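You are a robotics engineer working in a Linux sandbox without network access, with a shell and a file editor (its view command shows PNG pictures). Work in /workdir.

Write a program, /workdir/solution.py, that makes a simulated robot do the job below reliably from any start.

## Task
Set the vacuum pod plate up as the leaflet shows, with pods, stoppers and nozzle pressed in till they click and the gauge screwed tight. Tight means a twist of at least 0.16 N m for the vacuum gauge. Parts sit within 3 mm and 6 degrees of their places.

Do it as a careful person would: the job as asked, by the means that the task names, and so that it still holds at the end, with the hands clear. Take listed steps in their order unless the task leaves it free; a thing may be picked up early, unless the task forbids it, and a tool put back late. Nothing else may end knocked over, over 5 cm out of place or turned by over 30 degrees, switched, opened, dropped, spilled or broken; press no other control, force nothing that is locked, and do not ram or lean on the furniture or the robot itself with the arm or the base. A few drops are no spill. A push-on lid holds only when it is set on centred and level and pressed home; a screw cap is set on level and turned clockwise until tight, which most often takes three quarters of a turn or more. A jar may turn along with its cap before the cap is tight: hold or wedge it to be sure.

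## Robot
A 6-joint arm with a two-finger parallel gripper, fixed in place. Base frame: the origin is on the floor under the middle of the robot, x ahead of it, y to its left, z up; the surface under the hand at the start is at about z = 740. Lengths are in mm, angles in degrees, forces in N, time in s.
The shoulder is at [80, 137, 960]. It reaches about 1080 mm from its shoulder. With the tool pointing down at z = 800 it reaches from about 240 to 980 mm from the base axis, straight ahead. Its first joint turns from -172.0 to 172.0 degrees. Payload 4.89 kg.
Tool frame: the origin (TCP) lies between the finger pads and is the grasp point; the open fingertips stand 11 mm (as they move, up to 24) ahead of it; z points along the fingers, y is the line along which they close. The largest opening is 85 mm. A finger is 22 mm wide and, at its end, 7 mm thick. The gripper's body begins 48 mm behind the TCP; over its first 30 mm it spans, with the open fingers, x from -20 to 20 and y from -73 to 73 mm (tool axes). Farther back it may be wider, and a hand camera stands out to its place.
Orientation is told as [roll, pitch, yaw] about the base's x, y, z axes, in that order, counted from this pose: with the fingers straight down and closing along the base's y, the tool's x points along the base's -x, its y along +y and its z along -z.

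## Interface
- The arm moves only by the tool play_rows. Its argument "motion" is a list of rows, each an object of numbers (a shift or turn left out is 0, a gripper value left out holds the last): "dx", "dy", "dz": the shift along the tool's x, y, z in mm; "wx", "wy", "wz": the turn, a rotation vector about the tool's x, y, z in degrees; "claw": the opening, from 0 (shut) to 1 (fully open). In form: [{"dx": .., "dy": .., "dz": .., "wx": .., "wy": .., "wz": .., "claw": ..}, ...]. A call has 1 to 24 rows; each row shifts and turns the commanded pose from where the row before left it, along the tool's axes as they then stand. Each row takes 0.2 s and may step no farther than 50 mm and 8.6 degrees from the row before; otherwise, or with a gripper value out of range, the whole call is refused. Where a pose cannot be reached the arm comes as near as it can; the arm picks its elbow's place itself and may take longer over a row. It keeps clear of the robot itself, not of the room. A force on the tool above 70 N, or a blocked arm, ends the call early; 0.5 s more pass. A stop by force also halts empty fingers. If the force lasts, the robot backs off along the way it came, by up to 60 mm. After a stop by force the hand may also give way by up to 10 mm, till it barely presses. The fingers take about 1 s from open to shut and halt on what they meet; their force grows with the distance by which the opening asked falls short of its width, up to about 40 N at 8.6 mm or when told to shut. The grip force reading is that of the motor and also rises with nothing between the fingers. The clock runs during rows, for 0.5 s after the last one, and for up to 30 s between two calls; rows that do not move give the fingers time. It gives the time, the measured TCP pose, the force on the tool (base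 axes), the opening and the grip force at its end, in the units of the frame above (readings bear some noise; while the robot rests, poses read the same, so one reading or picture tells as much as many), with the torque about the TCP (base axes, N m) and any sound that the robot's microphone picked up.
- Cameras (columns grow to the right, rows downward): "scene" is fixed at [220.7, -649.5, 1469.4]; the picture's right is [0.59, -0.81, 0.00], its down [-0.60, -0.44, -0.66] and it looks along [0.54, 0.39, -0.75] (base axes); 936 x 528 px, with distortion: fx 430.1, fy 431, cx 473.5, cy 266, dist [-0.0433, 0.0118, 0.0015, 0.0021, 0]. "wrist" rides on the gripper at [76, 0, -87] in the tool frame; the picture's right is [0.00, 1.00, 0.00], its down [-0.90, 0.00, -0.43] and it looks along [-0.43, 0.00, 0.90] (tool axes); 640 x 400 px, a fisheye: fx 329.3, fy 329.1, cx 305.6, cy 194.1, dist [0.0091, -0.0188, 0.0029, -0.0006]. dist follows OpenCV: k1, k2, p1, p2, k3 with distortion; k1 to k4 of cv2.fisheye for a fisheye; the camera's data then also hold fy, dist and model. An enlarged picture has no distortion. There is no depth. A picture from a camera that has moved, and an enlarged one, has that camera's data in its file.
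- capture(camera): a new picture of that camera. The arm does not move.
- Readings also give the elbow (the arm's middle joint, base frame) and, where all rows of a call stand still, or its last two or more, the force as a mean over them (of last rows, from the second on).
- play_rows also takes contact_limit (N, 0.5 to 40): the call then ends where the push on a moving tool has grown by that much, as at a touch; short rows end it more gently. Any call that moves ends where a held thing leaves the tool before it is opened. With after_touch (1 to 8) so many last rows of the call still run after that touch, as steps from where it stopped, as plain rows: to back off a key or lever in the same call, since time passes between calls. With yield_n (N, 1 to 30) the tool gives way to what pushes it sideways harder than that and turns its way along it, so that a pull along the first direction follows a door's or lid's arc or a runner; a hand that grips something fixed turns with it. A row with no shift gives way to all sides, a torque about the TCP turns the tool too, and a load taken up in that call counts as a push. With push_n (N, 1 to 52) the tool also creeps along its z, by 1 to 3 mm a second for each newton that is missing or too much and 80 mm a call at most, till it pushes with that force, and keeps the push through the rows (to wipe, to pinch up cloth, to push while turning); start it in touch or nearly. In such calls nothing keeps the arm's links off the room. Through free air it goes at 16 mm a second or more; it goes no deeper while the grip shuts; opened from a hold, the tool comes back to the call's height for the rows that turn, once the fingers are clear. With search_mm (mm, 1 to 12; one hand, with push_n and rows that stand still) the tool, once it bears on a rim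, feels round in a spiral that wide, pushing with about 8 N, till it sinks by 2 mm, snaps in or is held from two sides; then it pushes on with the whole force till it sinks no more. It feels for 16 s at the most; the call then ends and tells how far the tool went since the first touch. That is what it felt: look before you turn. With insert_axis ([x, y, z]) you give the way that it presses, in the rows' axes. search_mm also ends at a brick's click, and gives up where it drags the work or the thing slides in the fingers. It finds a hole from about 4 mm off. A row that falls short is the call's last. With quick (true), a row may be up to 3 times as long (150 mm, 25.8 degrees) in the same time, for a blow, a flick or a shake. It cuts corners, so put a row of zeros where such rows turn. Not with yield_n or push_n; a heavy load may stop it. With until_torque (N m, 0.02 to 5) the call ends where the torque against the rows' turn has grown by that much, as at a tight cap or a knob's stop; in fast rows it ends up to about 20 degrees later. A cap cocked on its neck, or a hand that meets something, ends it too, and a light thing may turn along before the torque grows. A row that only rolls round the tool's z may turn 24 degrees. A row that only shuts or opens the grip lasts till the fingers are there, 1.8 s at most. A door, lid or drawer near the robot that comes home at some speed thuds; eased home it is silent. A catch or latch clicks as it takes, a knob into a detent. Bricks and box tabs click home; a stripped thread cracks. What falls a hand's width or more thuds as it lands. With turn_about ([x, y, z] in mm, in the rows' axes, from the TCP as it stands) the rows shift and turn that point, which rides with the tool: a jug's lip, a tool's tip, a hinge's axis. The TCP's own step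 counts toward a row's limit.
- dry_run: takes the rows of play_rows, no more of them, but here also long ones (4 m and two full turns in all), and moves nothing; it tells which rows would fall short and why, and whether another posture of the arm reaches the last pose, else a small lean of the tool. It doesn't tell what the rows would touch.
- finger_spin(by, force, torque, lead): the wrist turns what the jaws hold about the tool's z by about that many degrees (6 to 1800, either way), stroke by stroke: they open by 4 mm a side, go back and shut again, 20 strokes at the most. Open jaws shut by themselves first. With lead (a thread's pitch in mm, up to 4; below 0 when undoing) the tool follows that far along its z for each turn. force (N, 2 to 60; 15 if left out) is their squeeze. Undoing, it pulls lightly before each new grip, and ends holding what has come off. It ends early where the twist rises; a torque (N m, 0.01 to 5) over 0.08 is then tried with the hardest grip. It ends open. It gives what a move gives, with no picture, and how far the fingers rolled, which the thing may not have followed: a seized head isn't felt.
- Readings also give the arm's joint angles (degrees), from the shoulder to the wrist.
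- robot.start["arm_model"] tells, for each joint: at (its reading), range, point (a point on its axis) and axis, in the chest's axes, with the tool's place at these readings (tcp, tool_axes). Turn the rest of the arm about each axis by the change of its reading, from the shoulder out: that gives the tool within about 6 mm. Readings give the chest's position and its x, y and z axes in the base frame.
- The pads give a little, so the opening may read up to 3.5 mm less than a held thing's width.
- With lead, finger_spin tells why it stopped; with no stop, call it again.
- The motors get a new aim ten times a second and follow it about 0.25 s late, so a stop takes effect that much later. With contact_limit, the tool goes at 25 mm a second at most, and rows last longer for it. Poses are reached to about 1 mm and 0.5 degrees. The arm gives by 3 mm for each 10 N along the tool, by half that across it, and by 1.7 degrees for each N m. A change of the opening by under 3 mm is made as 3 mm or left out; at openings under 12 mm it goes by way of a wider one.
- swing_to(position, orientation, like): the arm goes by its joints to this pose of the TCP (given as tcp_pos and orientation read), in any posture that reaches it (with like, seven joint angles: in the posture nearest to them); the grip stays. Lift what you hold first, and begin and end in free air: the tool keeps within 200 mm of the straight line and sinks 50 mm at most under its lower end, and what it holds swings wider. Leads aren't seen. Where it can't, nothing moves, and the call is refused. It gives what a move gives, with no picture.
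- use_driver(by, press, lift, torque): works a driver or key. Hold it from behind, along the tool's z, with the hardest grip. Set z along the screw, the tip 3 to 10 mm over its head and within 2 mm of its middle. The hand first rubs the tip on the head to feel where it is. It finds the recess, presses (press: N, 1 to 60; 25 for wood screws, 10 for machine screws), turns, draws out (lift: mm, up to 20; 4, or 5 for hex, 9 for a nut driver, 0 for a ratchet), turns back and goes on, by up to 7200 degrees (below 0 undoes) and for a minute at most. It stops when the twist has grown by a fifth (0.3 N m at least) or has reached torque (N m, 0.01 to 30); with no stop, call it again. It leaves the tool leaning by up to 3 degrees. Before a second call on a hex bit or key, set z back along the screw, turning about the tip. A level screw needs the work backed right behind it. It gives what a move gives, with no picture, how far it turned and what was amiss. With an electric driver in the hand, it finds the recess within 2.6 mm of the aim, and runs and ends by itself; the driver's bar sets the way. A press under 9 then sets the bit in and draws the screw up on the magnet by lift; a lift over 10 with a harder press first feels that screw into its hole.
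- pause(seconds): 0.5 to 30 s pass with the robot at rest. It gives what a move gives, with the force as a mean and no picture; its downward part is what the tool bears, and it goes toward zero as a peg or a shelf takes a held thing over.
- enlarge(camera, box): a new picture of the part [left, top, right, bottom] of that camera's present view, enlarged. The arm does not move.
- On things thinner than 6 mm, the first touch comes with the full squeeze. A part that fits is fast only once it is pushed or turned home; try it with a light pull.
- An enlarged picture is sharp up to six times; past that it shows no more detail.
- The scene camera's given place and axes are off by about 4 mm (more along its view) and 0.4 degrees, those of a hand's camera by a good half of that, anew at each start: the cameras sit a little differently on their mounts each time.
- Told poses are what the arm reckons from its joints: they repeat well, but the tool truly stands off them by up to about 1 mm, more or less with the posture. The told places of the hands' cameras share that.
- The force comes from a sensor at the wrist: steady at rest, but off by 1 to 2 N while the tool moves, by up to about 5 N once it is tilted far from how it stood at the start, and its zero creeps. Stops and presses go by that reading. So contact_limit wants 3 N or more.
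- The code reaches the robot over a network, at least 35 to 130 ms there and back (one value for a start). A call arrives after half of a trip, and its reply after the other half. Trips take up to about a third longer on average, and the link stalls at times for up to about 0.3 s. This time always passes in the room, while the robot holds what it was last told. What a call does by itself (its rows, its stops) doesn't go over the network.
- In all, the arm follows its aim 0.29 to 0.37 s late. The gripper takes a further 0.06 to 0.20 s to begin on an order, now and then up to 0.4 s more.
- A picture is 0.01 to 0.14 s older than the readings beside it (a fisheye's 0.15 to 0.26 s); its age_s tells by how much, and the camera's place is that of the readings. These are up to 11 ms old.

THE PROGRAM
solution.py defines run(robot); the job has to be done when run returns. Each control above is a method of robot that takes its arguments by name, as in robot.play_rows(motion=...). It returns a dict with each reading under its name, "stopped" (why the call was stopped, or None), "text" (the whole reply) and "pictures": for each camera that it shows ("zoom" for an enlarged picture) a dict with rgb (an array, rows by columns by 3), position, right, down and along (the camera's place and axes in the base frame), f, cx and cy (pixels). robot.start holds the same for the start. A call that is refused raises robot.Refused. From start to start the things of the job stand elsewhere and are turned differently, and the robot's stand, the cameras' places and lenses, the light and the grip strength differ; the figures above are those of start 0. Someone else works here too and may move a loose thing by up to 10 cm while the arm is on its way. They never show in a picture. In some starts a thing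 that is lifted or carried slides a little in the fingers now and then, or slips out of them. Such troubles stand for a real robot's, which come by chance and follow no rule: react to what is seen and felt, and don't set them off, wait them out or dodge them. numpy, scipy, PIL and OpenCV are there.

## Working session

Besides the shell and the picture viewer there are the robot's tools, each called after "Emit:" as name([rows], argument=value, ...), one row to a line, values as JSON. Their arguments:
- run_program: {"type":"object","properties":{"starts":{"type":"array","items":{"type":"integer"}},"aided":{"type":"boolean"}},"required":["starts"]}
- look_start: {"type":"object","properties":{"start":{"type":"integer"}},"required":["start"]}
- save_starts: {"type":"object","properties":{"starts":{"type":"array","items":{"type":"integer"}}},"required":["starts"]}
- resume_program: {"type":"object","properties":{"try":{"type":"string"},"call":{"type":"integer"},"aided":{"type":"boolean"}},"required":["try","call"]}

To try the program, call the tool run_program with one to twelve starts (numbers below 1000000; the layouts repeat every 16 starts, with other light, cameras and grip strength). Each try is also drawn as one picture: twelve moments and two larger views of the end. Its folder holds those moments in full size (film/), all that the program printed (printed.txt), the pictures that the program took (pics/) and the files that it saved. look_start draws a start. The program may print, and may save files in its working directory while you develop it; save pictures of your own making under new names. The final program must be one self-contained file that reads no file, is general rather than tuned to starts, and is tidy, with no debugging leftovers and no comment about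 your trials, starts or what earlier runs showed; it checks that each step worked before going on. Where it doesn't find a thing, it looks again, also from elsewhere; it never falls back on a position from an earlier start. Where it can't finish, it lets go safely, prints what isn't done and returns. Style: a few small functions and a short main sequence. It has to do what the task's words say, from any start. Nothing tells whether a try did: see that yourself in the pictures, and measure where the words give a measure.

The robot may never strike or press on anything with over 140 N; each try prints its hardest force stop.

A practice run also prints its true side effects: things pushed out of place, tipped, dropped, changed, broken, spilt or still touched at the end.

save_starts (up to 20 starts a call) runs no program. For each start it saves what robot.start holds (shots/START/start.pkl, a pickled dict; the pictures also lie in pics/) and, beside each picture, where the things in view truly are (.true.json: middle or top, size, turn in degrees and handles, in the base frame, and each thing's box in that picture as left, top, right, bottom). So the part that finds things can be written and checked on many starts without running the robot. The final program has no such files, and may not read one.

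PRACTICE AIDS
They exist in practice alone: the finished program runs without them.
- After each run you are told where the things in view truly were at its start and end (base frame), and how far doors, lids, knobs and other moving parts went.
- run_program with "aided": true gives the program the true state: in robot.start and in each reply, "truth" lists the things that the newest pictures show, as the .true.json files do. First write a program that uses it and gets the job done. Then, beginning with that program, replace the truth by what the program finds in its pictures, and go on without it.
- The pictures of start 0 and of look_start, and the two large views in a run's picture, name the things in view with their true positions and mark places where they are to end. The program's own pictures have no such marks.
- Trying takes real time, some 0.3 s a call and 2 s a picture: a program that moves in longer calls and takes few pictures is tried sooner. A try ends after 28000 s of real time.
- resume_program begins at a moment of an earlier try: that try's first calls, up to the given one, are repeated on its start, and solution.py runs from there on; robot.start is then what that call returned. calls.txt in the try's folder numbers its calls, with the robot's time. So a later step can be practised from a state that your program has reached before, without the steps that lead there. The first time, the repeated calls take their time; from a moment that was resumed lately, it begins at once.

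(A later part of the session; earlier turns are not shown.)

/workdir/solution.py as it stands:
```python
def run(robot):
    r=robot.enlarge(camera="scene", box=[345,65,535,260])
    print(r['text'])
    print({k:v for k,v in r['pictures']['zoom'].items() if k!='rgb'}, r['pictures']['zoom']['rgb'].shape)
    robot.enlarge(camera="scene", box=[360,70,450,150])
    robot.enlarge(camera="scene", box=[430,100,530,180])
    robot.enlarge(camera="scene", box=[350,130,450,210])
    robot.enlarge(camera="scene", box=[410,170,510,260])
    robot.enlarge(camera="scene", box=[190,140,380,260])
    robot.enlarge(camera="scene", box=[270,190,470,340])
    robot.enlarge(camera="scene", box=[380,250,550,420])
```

View /tmp/m1.png

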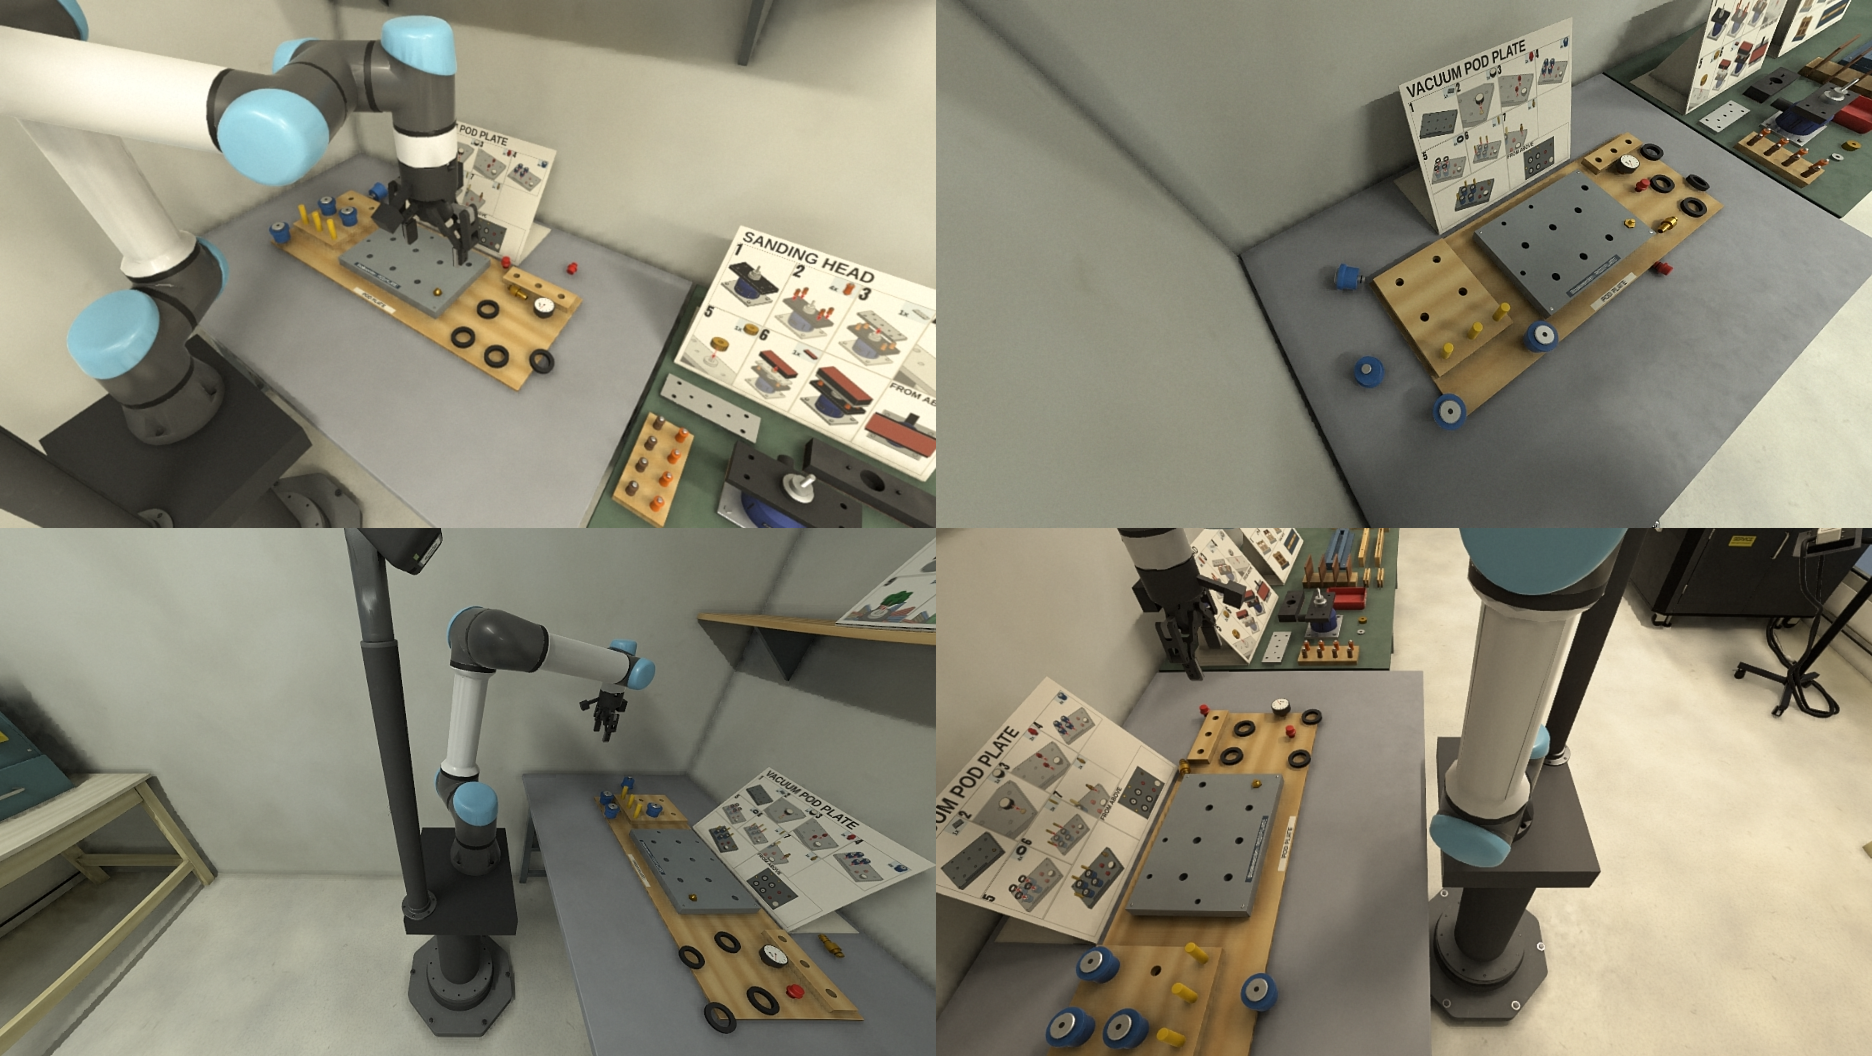

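View /tmp/m2.png

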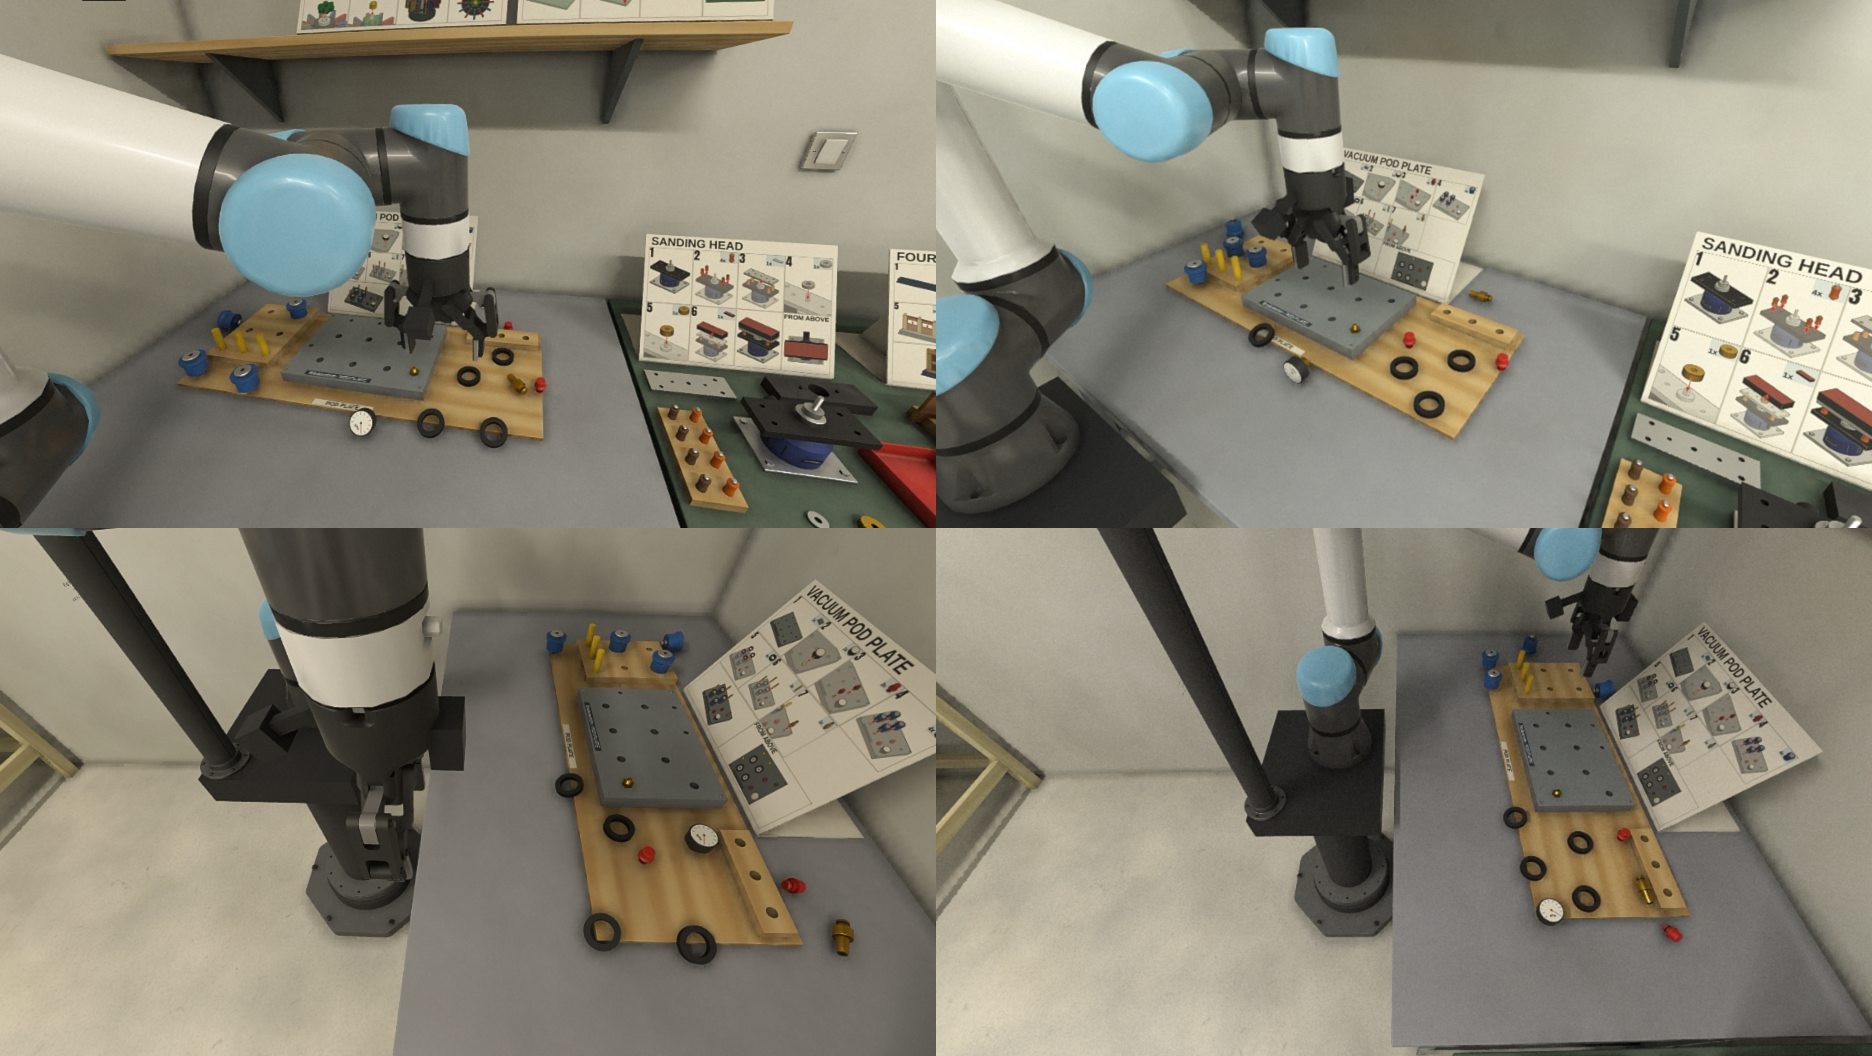

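View /tmp/m3.png

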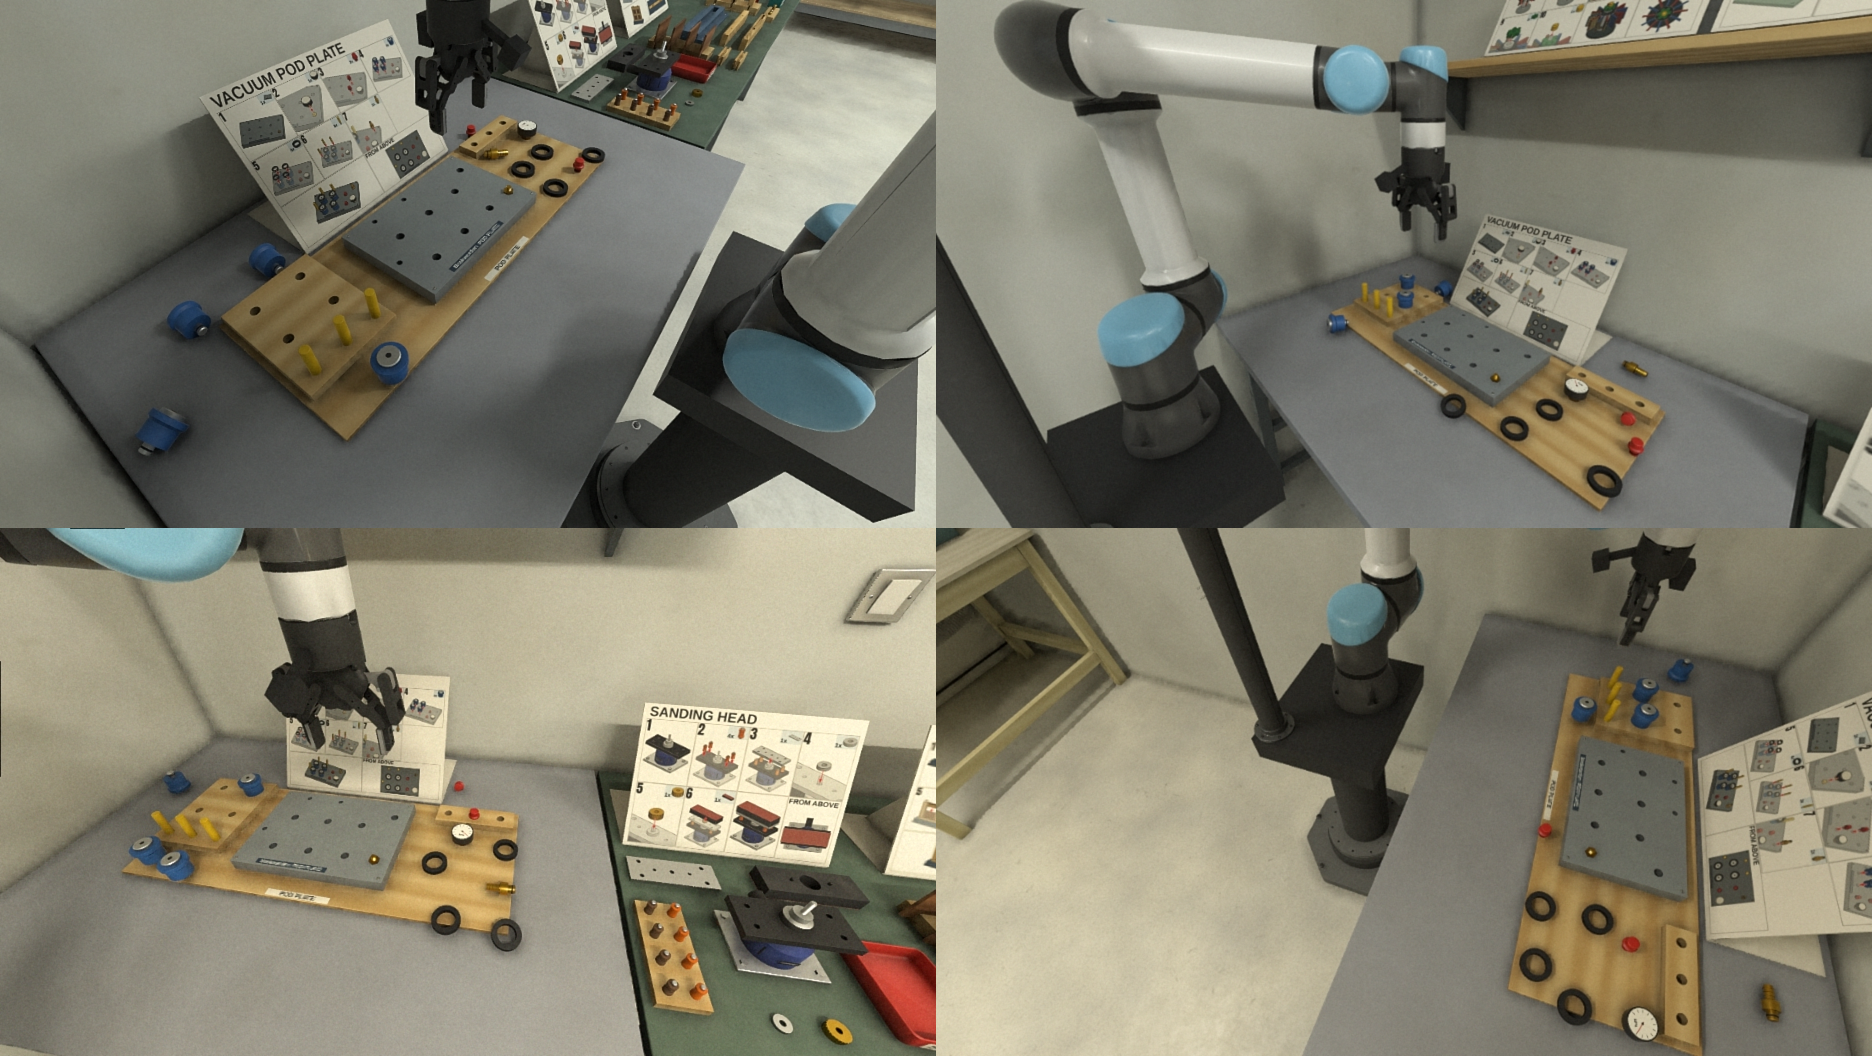

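```bash
mkdir -p /workdir/dev && cd /workdir/dev && cat > base0.py <<'E'
import time, pickle
import numpy as np, cv2
from scipy.spatial.transform import Rotation as Rot
R0=np.diag([-1.,1,-1])
def rot(v): return Rot.from_rotvec(np.asarray(v,float),degrees=True).as_matrix()
def rv(R): return Rot.from_matrix(R).as_rotvec(degrees=True)
def ori(o): return Rot.from_euler('xyz',o,degrees=True).as_matrix()@R0
def down(yaw,tilt=0): return rot([0,0,yaw])@rot([0,tilt,0])@R0
class Arm:
    def __init__(s,robot):
        s.r=robot; s.take(robot.start); s.log=[]
    def take(s,d):
        s.d=d; s.p=np.array(d['tcp_pos'],float); s.R=ori(d['orientation']); return d
    def rows(s,p,R,claw=None,step=40,turn=8):
        n=int(max(1,np.ceil(np.linalg.norm(p-s.p)/step),np.ceil(np.linalg.norm(rv(s.R.T@R))/turn)))
        w=rv(s.R.T@R)/n; out=[]; Rk=s.R
        for i in range(n):
            d=Rk.T@(p-s.p)/n
            row=dict(zip(('dx','dy','dz','wx','wy','wz'),map(float,[*d,*w])))
            if claw is not None: row['claw']=claw
            out.append(row); Rk=Rk@rot(w)
        return out
    def go(s,p,R=None,claw=None,step=40,show=False,**kw):
        p=np.array(p,float); R=s.R if R is None else R
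        rows=s.rows(p,R,claw,step)
        for i in range(0,len(rows),24):
            d=s.take(s.r.play_rows(motion=rows[i:i+24],**kw))
            if d['stopped']: break
        if show: print(d['text'])
        return d
    def play(s,rows,**kw):
        d=s.take(s.r.play_rows(motion=rows,**kw)); return d
    def brief(s,tag=''):
        d=s.d
        print(tag,'t',d['time_s'],d['tcp_pos'],d['orientation'],'F',d['contact_force'],'T',d['wrist_torque'],'gap',d['finger_gap'],d['grip_force'],'stop',d['stopped'],{k:v for k,v in d.items() if k not in ('time_s','tcp_pos','orientation','contact_force','wrist_torque','finger_gap','grip_force','stopped','text','pictures','truth','joint angles','elbow','chest position','chest axes','arm_model')})
def fishpix(c,P):
    q=(np.array(P,float)-c['position']); x,y,z=q@c['right'],q@c['down'],q@c['along']
    r=np.hypot(x,y); t=np.arctan2(r,z); k=c['dist']; td=t*(1+k[0]*t**2+k[1]*t**4+k[2]*t**6+k[3]*t**8)
    return np.array([c['cx']+c['f']*td*x/r,c['cy']+c['fy']*td*y/r])
E
cat > e1.py <<'E'
def run(robot):
    a=Arm(robot)
    print([m for m in dir(robot) if not m.startswith('__')])
    t=time.time()
    d=a.go([620,-60,1000],down(0),show=True); print(time.time()-t, list(d['pictures']), d.keys())
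    t=time.time(); d=robot.capture(camera='wrist'); print(time.time()-t, d['text'], d.keys())
    t=time.time(); d=robot.enlarge(camera='wrist',box=[0,0,640,400]); print(time.time()-t, d['text'],{k:v for k,v in d['pictures']['zoom'].items() if k!='rgb'},d['pictures']['zoom']['rgb'].shape)
    t=time.time(); d=robot.enlarge(camera='wrist',box=[160,100,480,300]); print(time.time()-t, d['text'],{k:v for k,v in d['pictures']['zoom'].items() if k!='rgb'},d['pictures']['zoom']['rgb'].shape)
    t=time.time(); d=robot.enlarge(camera='wrist',box=[400,250,500,350]); print(time.time()-t, d['text'],{k:v for k,v in d['pictures']['zoom'].items() if k!='rgb'},d['pictures']['zoom']['rgb'].shape)
    t=time.time(); d=a.go([620,-60,900],down(0)); a.brief(); print(time.time()-t)
    print(robot.dry_run(motion=[{'dz':50},{'dx':-600}]))
    d=a.go([620,-60,900],down(90)); a.brief()
    d=a.play([{'claw':0}]); a.brief()
    d=a.play([{'claw':0.5}]); a.brief()
    print(robot.pause(seconds=0.5))
E
cat > mk.sh <<'E'
#!/bin/bash
cd /workdir/dev; cat "$@" > /workdir/solution.py
E
chmod +x mk.sh; ./mk.sh base0.py e1.py
```

```text
(no output)
```

Emit:
run_program(starts=[0])

```text
start 0: the program ran to its end; ended at 11 s after 11 calls; force stops 0; side effects: none; picture: runs/003_start0/film.png
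truly, at the start (base frame, mm): seal ring middle [459.0, -315.0, 752.0], turned 148.0 degrees; seal ring middle [466.0, -186.0, 754.0], turned -166.0 degrees; seal ring middle [555.0, -462.0, 753.0], turned -159.0 degrees; seal ring middle [577.0, -338.0, 754.0], turned 86.0 degrees; stop pin middle [565.0, 300.0, 788.0], turned -90.0 degrees; stop pin middle [565.0, 240.0, 788.0], turned -90.0 degrees; stop pin middle [565.0, 180.0, 788.0], turned -90.0 degrees; vacuum pod middle [472.0, 285.0, 777.0], turned 27.0 degrees; vacuum pod middle [647.0, 427.0, 768.0], turned 27.0 degrees; vacuum pod middle [433.0, -56.0, 764.0], turned -101.0 degrees; vacuum pod middle [796.0, 253.0, 764.0], turned 82.0 degrees; port stopper middle [671.0, -405.0, 761.0], turned 103.0 degrees; port stopper middle [456.0, -413.0, 755.0], turned 177.0 degrees; hose nozzle middle [642.0, -404.0, 761.0], turned 153.0 degrees; vacuum gauge middle [676.0, -350.0, 765.0], turned 178.0 degrees; pod plate middle [620.0, -60.0, 770.0], turned -90.0 degrees
truly, at the end (base frame, mm): seal ring middle [459.0, -315.0, 752.0], turned 148.0 degrees; seal ring middle [466.0, -186.0, 754.0], turned -166.0 degrees; seal ring middle [555.0, -462.0, 753.0], turned -159.0 degrees; seal ring middle [577.0, -338.0, 754.0], turned 86.0 degrees; stop pin middle [565.0, 300.0, 788.0], turned -90.0 degrees; stop pin middle [565.0, 240.0, 788.0], turned -90.0 degrees; stop pin middle [565.0, 180.0, 788.0], turned -90.0 degrees; vacuum pod middle [472.0, 285.0, 777.0], turned 27.0 degrees; vacuum pod middle [647.0, 427.0, 768.0], turned 27.0 degrees; vacuum pod middle [433.0, -56.0, 764.0], turned -101.0 degrees; vacuum pod middle [796.0, 253.0, 764.0], turned 82.0 degrees; port stopper middle [671.0, -405.0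, 761.0], turned 103.0 degrees; port stopper middle [456.0, -413.0, 755.0], turned 177.0 degrees; hose nozzle middle [642.0, -404.0, 761.0], turned 153.0 degrees; vacuum gauge middle [676.0, -350.0, 765.0], turned 178.0 degrees; pod plate middle [620.0, -60.0, 770.0], turned -90.0 degrees
0.0011,  0.4293]), 'along': array([ 4.293e-01,  5.000e-04, -9.032e-01]), 'f': 581.6, 'cx': 285.6, 'cy': 307.0, 'age_s': 0.226} (640, 640, 3)
0.4960658550262451 4.42 times; it has an f, cx and cy of its own {'position': array([ 544.4,  -59.4, 1086.2]), 'right': array([8.e-04, 1.e+00, 6.e-04]), 'down': array([ 9.031e-01, -9.000e-04,  4.295e-01]), 'along': array([ 4.295e-01,  2.000e-04, -9.031e-01]), 'f': 1455.8, 'cx': -433.4, 'cy': -239.2, 'age_s': 0.239} (640, 640, 3)
 t 3.3 [620.2, -60.1, 900.3] [0.0, 0.1, 0.0] F [0.5, -0.2, 0.6] T [0.04, 0.07, 0.02] gap 85.2 0.1 stop None {"joints allow a turn about the tool's z of": [190.0, -150.0]}
0.3240499496459961
{'stopped': None, 'text': 'would fall short: row 2 (row 2: joint 3 at its end (1 is at the shoulder); short by 245.0 mm and 0.0 degrees; no clear posture reaches the last pose from here)', 'would fall short': 'row 2 (row 2: joint 3 at its end (1 is at the shoulder); short by 245.0 mm and 0.0 degrees; no clear posture reaches the last pose from here)', 'pictures': {}}
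 t 6.5 [620.4, -60.1, 900.5] [-0.2, 0.0, 90.2] F [0.6, -0.3, 0.5] T [0.04, 0.09, 0.0] gap 85.2 0.0 stop None {"joints allow a turn about the tool's z of": [280.0, -60.0]}
 t 8.4 [620.4, -60.1, 900.6] [-0.2, 0.0, 90.2] F [0.8, -0.2, 0.7] T [0.03, 0.11, 0.01] gap 0.0 28.4 stop None {'mean force': [0.71, -0.18, 0.47], "joints allow a turn about the tool's z of": [280.0, -60.0]}
 t 9.9 [620.4, -60.0, 900.6] [-0.2, 0.0, 90.2] F [0.8, -0.3, 0.8] T [0.04, 0.11, 0.0] gap 42.4 0.1 stop None {'mean force': [0.74, -0.18, 0.48], "joints allow a turn about the tool's z of": [280.0, -60.0]}
{'stopped': None, 'text': 'time_s: 11.0\ntcp_pos: [620.4, -60.1, 900.6]\norientation: [-0.2, 0.0, 90.2]\ncontact_force: [0.8, -0.3, 0.5]\nmean force: [0.69, -0.19, 0.47]\nwrist_torque: [0.05, 0.11, 0.01]\nfinger_gap: 42.4\ngrip_force: 0.1\njoint angles: [-19.9, 17.1, 0.0, 107.8, 125.1, 90.0, -110.1]\nelbow: [179.9, -35.9, 1365.9]\nchest position: [-0.1, -0.2, 960.2]\nchest axes: [[1.0, 0.0, 0.0], [0.0, 1.0, 0.0], [0.0, 0.0, 1.0]]', 'time_s': 11.0, 'tcp_pos': [620.4, -60.1, 900.6], 'orientation': [-0.2, 0.0, 90.2], 'contact_force': [0.8, -0.3, 0.5], 'mean force': [0.69, -0.19, 0.47], 'wrist_torque': [0.05, 0.11, 0.01], 'finger_gap': 42.4, 'grip_force': 0.1, 'joint angles': [-19.9, 17.1, 0.0, 107.8, 125.1, 90.0, -110.1], 'elbow': [179.9, -35.9, 1365.9], 'chest position': [-0.1, -0.2, 960.2], 'chest axes': [[1.0, 0.0, 0.0], [0.0, 1.0, 0.0], [0.0, 0.0, 1.0]], 'pictures': {}}
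```

```bash
cd /workdir; d=$(ls -d runs/* | tail -1); echo $d; cat $d/printed.txt; ls $d/pics
```

```text
runs/003_start0
['Refused', '_answer', '_n', 'start']
time_s: 1.7
tcp_pos: [620.0, -59.8, 999.7]
orientation: [0.1, 0.1, 0.0]
contact_force: [0.7, -0.3, 0.4]
wrist_torque: [0.03, 0.11, 0.0]
finger_gap: 85.2
grip_force: 0.1
joint angles: [-19.9, 10.8, 0.0, 99.4, 110.1, 89.9, -19.9]
elbow: [137.1, -20.8, 1376.9]
joints allow a turn about the tool's z of: [190.0, -150.0]
chest position: [-0.0, -0.2, 960.2]
chest axes: [[1.0, -0.0001, 0.0], [0.0001, 1.0, 0.0], [0.0, 0.0, 1.0]]
0.397230863571167 [] dict_keys(['stopped', 'text', 'time_s', 'tcp_pos', 'orientation', 'contact_force', 'wrist_torque', 'finger_gap', 'grip_force', 'joint angles', 'elbow', "joints allow a turn about the tool's z of", 'chest position', 'chest axes', 'pictures'])
0.6511251926422119 taken dict_keys(['stopped', 'text', 'taken', 'pictures'])
0.5802111625671387 0.45 times; it has an f, cx and cy of its own {'position': array([ 544.5,  -59.6, 1086.3]), 'right': array([8.0e-04, 1.0e+00, 1.2e-03]), 'down': array([ 0.9033, -0.0012,  0.4291]), 'along': array([ 4.291e-01,  8.000e-04, -9.033e-01]), 'f': 149.2, 'cx': 319.8, 'cy': 319.8, 'age_s': 0.232} (640, 640, 3)
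0.4976069927215576 1.77 times; it has an f, cx and cy of its own {'position': array([ 544.4,  -59.5, 1086.3]), 'right': array([8.e-04, 1.e+00, 9.e-04]), 'down': array([ 0.9032, -0.0011,  0.4293]), 'along': array([ 4.293e-01,  5.000e-04, -9.032e-01]), 'f': 581.6, 'cx': 285.6, 'cy': 307.0, 'age_s': 0.226} (640, 640, 3)
0.4960658550262451 4.42 times; it has an f, cx and cy of its own {'position': array([ 544.4,  -59.4, 1086.2]), 'right': array([8.e-04, 1.e+00, 6.e-04]), 'down': array([ 9.031e-01, -9.000e-04,  4.295e-01]), 'along': array([ 4.295e-01,  2.000e-04, -9.031e-01]), 'f': 1455.8, 'cx': -433.4, 'cy': -239.2, 'age_s': 0.239} (640, 640, 3)
 t 3.3 [620.2, -60.1, 900.3] [0.0, 0.1, 0.0] F [0.5, -0.2, 0.6] T [0.04, 0.07, 0.02] gap 85.2 0.1 stop None {"joints allow a turn about the tool's z of": [190.0, -150.0]}
0.3240499496459961
{'stopped': None, 'text': 'would fall short: row 2 (row 2: joint 3 at its end (1 is at the shoulder); short by 245.0 mm and 0.0 degrees; no clear posture reaches the last pose from here)', 'would fall short': 'row 2 (row 2: joint 3 at its end (1 is at the shoulder); short by 245.0 mm and 0.0 degrees; no clear posture reaches the last pose from here)', 'pictures': {}}
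 t 6.5 [620.4, -60.1, 900.5] [-0.2, 0.0, 90.2] F [0.6, -0.3, 0.5] T [0.04, 0.09, 0.0] gap 85.2 0.0 stop None {"joints allow a turn about the tool's z of": [280.0, -60.0]}
 t 8.4 [620.4, -60.1, 900.6] [-0.2, 0.0, 90.2] F [0.8, -0.2, 0.7] T [0.03, 0.11, 0.01] gap 0.0 28.4 stop None {'mean force': [0.71, -0.18, 0.47], "joints allow a turn about the tool's z of": [280.0, -60.0]}
 t 9.9 [620.4, -60.0, 900.6] [-0.2, 0.0, 90.2] F [0.8, -0.3, 0.8] T [0.04, 0.11, 0.0] gap 42.4 0.1 stop None {'mean force': [0.74, -0.18, 0.48], "joints allow a turn about the tool's z of": [280.0, -60.0]}
{'stopped': None, 'text': 'time_s: 11.0\ntcp_pos: [620.4, -60.1, 900.6]\norientation: [-0.2, 0.0, 90.2]\ncontact_force: [0.8, -0.3, 0.5]\nmean force: [0.69, -0.19, 0.47]\nwrist_torque: [0.05, 0.11, 0.01]\nfinger_gap: 42.4\ngrip_force: 0.1\njoint angles: [-19.9, 17.1, 0.0, 107.8, 125.1, 90.0, -110.1]\nelbow: [179.9, -35.9, 1365.9]\nchest position: [-0.1, -0.2, 960.2]\nchest axes: [[1.0, 0.0, 0.0], [0.0, 1.0, 0.0], [0.0, 0.0, 1.0]]', 'time_s': 11.0, 'tcp_pos': [620.4, -60.1, 900.6], 'orientation': [-0.2, 0.0, 90.2], 'contact_force': [0.8, -0.3, 0.5], 'mean force': [0.69, -0.19, 0.47], 'wrist_torque': [0.05, 0.11, 0.01], 'finger_gap': 42.4, 'grip_force': 0.1, 'joint angles': [-19.9, 17.1, 0.0, 107.8, 125.1, 90.0, -110.1], 'elbow': [179.9, -35.9, 1365.9], 'chest position': [-0.1, -0.2, 960.2], 'chest axes': [[1.0, 0.0, 0.0], [0.0, 1.0, 0.0], [0.0, 0.0, 1.0]], 'pictures': {}}
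000_scene.json
000_scene.png
000_wrist.json
000_wrist.png
002_wrist.json
002_wrist.png
003_zoom.json
003_zoom.png
004_zoom.json
004_zoom.png
005_zoom.json
005_zoom.png
```

```bash
cd /workdir; cat > dev/mont.py <<'E'
import sys
from PIL import Image, ImageDraw
def mont(files,out,cols=3,w=None,labels=True):
    ims=[Image.open(f).convert('RGB') if isinstance(f,str) else f for f in files]
    if w: ims=[i.resize((w,int(i.height*w/i.width)),Image.LANCZOS) for i in ims]
    W=max(i.width for i in ims);H=max(i.height for i in ims)
    M=Image.new('RGB',(W*min(cols,len(ims)),H*((len(ims)+cols-1)//cols)))
    for k,i in enumerate(ims):
        M.paste(i,((k%cols)*W,(k//cols)*H))
        if labels and isinstance(files[k],str): ImageDraw.Draw(M).text(((k%cols)*W+3,(k//cols)*H+3),files[k].split('/')[-1][:-4],fill=(255,0,255))
    M.save(out)
if __name__=='__main__':
    mont(sys.argv[3:],'/tmp/m.png',int(sys.argv[1]),int(sys.argv[2]) or None)
E
python3 dev/mont.py 2 500 runs/003_start0/pics/00[2-5]*.png
```

```text
(no output)
```

View /tmp/m.png

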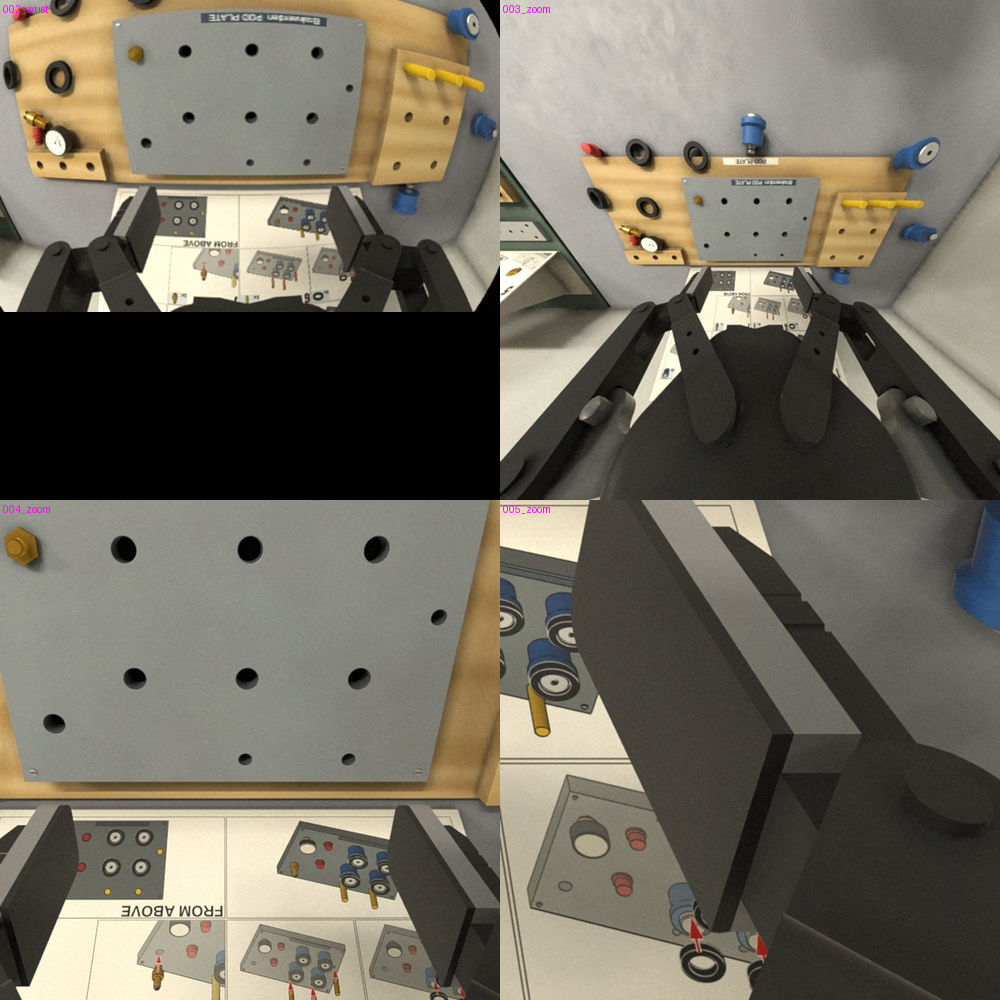

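```bash
cd /workdir/dev && cat >> base0.py <<'E'
CAMP=np.array([76.,0,-87]); CAMA=np.array([-0.4293,0,0.9032])
def campose(a):
    c=a.r.start['pictures']['wrist']
    Rs=ori(a.r.start['orientation']); ps=np.array(a.r.start['tcp_pos'])
    o=dict(c); o['position']=a.p+a.R@Rs.T@(c['position']-ps)
    for k in('right','down','along'): o[k]=a.R@Rs.T@c[k]
    return o
def zoom(a,P,rad):
    c=campose(a); u=fishpix(c,P); h=max(54,c['f']*rad/np.linalg.norm(np.array(P)-c['position']))
    box=[max(0,u[0]-h),max(0,u[1]-h),min(640,u[0]+h),min(400,u[1]+h)]
    return a.r.enlarge(camera='wrist',box=[int(b) for b in box])['pictures']['zoom']
def viewpose(P,dist,yaw,tilt=0):
    R=down(yaw,tilt)
    return np.array(P,float)-R@(CAMP+dist*CAMA),R
LOG=open('log.txt','w')
def print(*a):
    LOG.write(' '.join(str(x) for x in a)+'\n'); LOG.flush()
E
cat > e2.py <<'E'
def run(robot):
    a=Arm(robot); pics=[]
    def v(name,P,dist,yaw,tilt,rad):
        p,R=viewpose(P,dist,yaw,tilt)
        a.go([a.p[0],a.p[1],max(a.p[2],900)]); a.go([p[0],p[1],max(p[2],900)],R); a.go(p,R); a.brief(name)
        z=zoom(a,P,rad); z['name']=name; pics.append(z)
    a.go([600,-60,1000],down(0))
    p,R=viewpose([800,-60,860],330,0,-25); a.go(p,R); a.brief('leaf')
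    for P in ([800,-60,860],[830,10,900],[830,-130,900],[790,10,810],[790,-130,810]):
        pics.append(zoom(a,P,190 if P[1]==-60 else 80))
    v('pod lying',[433,-56,764],220,-90+0,25,45)
    v('pod lying',[433,-56,764],220,-90+0,0,45)
    v('pod up',[472,285,777],220,0,-10,45)
    v('pod inv',[647,427,768],220,90,-10,45)
    v('pin',[565,240,788],240,0,-10,60)
    v('noz',[650,-404,761],220,0,25,45)
    v('gauge',[676,-350,765],220,0,0,45)
    v('stop',[456,-413,755],200,0,-15,30)
    v('ring',[577,-338,754],200,0,0,35)
    v('ring',[459,-315,752],200,-90,-10,35)
    v('stud',[565,-190,775],200,0,-10,25)
    v('hole',[575,-40,770],200,0,20,25)
    pickle.dump(pics,open('pics.pkl','wb'))
E
./mk.sh base0.py e2.py
```

```text
(no output)
```

Emit:
run_program(starts=[0])

```text
start 0: the program ran to its end; ended at 60 s after 55 calls; force stops 0; side effects: none; picture: runs/004_start0/film.png
truly, at the start (base frame, mm): seal ring middle [459.0, -315.0, 752.0], turned 148.0 degrees; seal ring middle [466.0, -186.0, 754.0], turned -166.0 degrees; seal ring middle [555.0, -462.0, 753.0], turned -159.0 degrees; seal ring middle [577.0, -338.0, 754.0], turned 86.0 degrees; stop pin middle [565.0, 300.0, 788.0], turned -90.0 degrees; stop pin middle [565.0, 240.0, 788.0], turned -90.0 degrees; stop pin middle [565.0, 180.0, 788.0], turned -90.0 degrees; vacuum pod middle [472.0, 285.0, 777.0], turned 27.0 degrees; vacuum pod middle [647.0, 427.0, 768.0], turned 27.0 degrees; vacuum pod middle [433.0, -56.0, 764.0], turned -101.0 degrees; vacuum pod middle [796.0, 253.0, 764.0], turned 82.0 degrees; port stopper middle [671.0, -405.0, 761.0], turned 103.0 degrees; port stopper middle [456.0, -413.0, 755.0], turned 177.0 degrees; hose nozzle middle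 [642.0, -404.0, 761.0], turned 153.0 degrees; vacuum gauge middle [676.0, -350.0, 765.0], turned 178.0 degrees; pod plate middle [620.0, -60.0, 770.0], turned -90.0 degrees
truly, at the end (base frame, mm): seal ring middle [459.0, -315.0, 752.0], turned 148.0 degrees; seal ring middle [466.0, -186.0, 754.0], turned -166.0 degrees; seal ring middle [555.0, -462.0, 753.0], turned -159.0 degrees; seal ring middle [577.0, -338.0, 754.0], turned 86.0 degrees; stop pin middle [565.0, 300.0, 788.0], turned -90.0 degrees; stop pin middle [565.0, 240.0, 788.0], turned -90.0 degrees; stop pin middle [565.0, 180.0, 788.0], turned -90.0 degrees; vacuum pod middle [472.0, 285.0, 777.0], turned 27.0 degrees; vacuum pod middle [647.0, 427.0, 768.0], turned 27.0 degrees; vacuum pod middle [433.0, -56.0, 764.0], turned -101.0 degrees; port stopper middle [671.0, -405.0, 761.0], turned 103.0 degrees; port stopper middle [456.0, -413.0, 755.0], turned 177.0 degrees; hose nozzle middle [642.0, -404.0, 761.0], turned 153.0 degrees; vacuum gauge middle [676.0, -350.0, 765.0], turned 178.0 degrees; pod plate middle [620.0, -60.0, 770.0], turned -90.0 degrees; pod parts board middle [615.0, -60.0, 753.0], turned -90.0 degrees
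```

```bash
cd /workdir; d=$(ls -d runs/* | tail -1); echo $d; ls $d $d/pics | tr '\n' ' '; cut -c1-150 $d/log.txt; python3 dev/mont.py 2 640 $(ls $d/pics/*zoom.png | sed -n 2,5p)
```

```text
runs/004_start0
runs/004_start0: calls.txt film film.png log.txt pics pics.pkl printed.txt solution.py  runs/004_start0/pics: 000_scene.json 000_scene.png 000_wrist.json 000_wrist.png 003_zoom.json 003_zoom.png 004_zoom.json 004_zoom.png 005_zoom.json 005_zoom.png 006_zoom.json 006_zoom.png 007_zoom.json 007_zoom.png 012_zoom.json 012_zoom.png 016_zoom.json 016_zoom.png 021_zoom.json 021_zoom.png 026_zoom.json 026_zoom.png 031_zoom.json 031_zoom.png 037_zoom.json 037_zoom.png 041_zoom.json 041_zoom.png 046_zoom.json 046_zoom.png 051_zoom.json 051_zoom.png 056_zoom.json 056_zoom.png 061_zoom.json 061_zoom.png 065_zoom.json 065_zoom.png leaf t 3.0 [651.0, -59.2, 1023.4] [-0.1, -25.0, 0.2] F [-0.6, -0.3, -0.2] T [0.04, -0.06, 0.05] gap 85.2 0.1 stop None {"joints allow a turn about the
pod lying t 8.6 [432.6, -85.6, 872.8] [-0.1, 25.0, -90.0] F [-0.1, 0.8, -0.1] T [-0.09, -0.03, 0.0] gap 85.2 0.0 stop None {"joints allow a turn about
pod lying t 12.0 [432.2, -37.2, 875.3] [-0.3, -0.1, -89.9] F [0.6, 0.1, 0.3] T [-0.01, 0.11, 0.0] gap 85.2 0.0 stop None {"joints allow a turn about t
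pod up t 17.0 [434.2, 285.2, 884.6] [0.1, -10.0, -0.1] F [0.9, -0.3, 0.4] T [0.03, 0.16, 0.03] gap 85.2 0.1 stop None {"joints allow a turn about the 
pod inv t 22.2 [647.3, 390.0, 875.0] [-0.2, -9.8, 90.1] F [1.0, 0.7, 0.3] T [-0.09, 0.16, 0.03] gap 85.2 0.0 stop None {"joints allow a turn about the
pin t 27.2 [516.1, 240.3, 911.2] [0.1, -9.8, 0.0] F [0.1, -0.4, 0.5] T [0.08, 0.06, 0.03] gap 85.2 0.0 stop None {"joints allow a turn about the tool'
noz t 33.3 [681.1, -403.7, 870.2] [-0.2, 24.8, 0.2] F [1.3, -0.1, 0.7] T [0.01, 0.13, -0.01] gap 85.2 0.1 stop None {"joints allow a turn about the to
gauge t 36.7 [657.8, -350.7, 877.1] [0.1, 0.1, -0.4] F [0.3, -0.2, 0.1] T [0.02, 0.05, 0.02] gap 85.2 0.1 stop None {"joints allow a turn about the to
stop t 40.9 [422.4, -413.2, 843.1] [-0.1, -14.8, 0.3] F [0.1, -0.4, -0.1] T [0.05, 0.02, 0.05] gap 85.2 0.1 stop None {"joints allow a turn about the 
ring t 45.0 [567.7, -338.7, 847.7] [-0.1, 0.2, 0.1] F [0.5, 0.3, 0.5] T [-0.04, 0.07, 0.02] gap 85.2 0.2 stop None {"joints allow a turn about the too
ring t 50.6 [458.1, -289.4, 842.4] [-0.2, -10.0, -90.1] F [1.2, -0.5, 0.6] T [0.07, 0.18, -0.02] gap 85.2 0.1 stop None {"joints allow a turn about th
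stud t 55.8 [539.1, -189.9, 865.6] [0.2, -10.2, 0.1] F [0.3, 0.2, 0.2] T [-0.03, 0.08, 0.02] gap 85.2 0.1 stop None {"joints allow a turn about the to
hole t 59.4 [598.5, -39.7, 861.7] [0.3, 20.0, 0.1] F [1.4, 0.2, 0.8] T [-0.03, 0.11, 0.02] gap 85.2 0.1 stop None {"joints allow a turn about the tool
```

View /tmp/m.png

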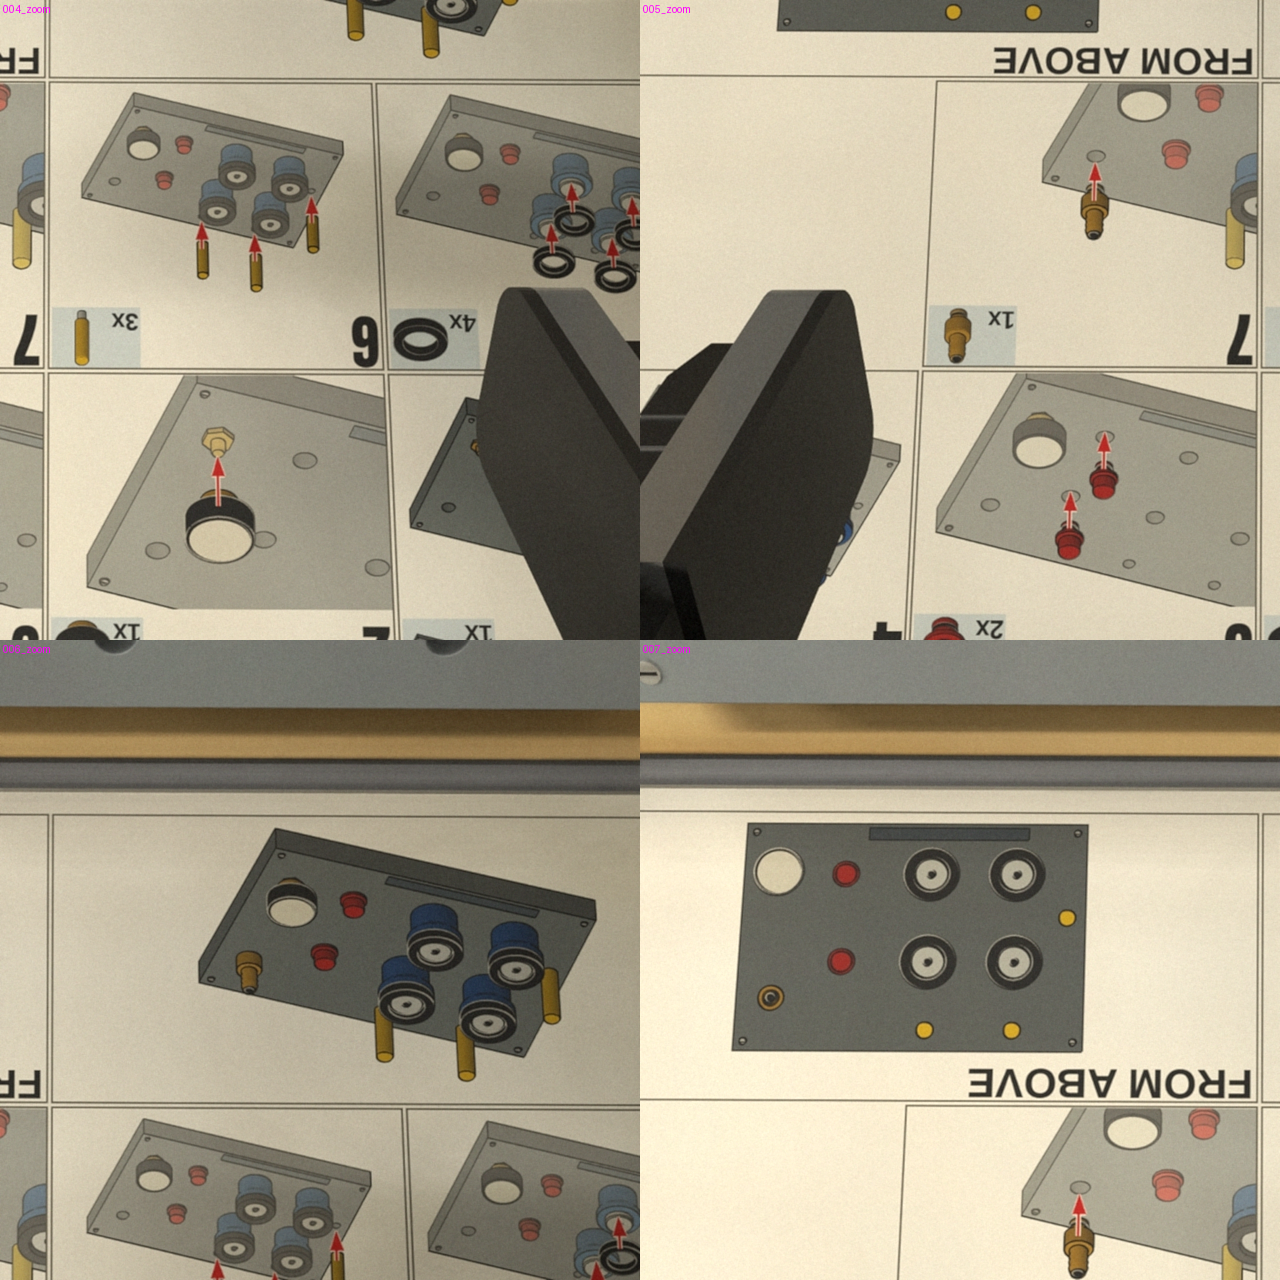

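```bash
cd /workdir; d=runs/004_start0; python3 dev/mont.py 4 420 $(ls $d/pics/*zoom.png | sed -n 6,17p)
```

```text
(no output)
```

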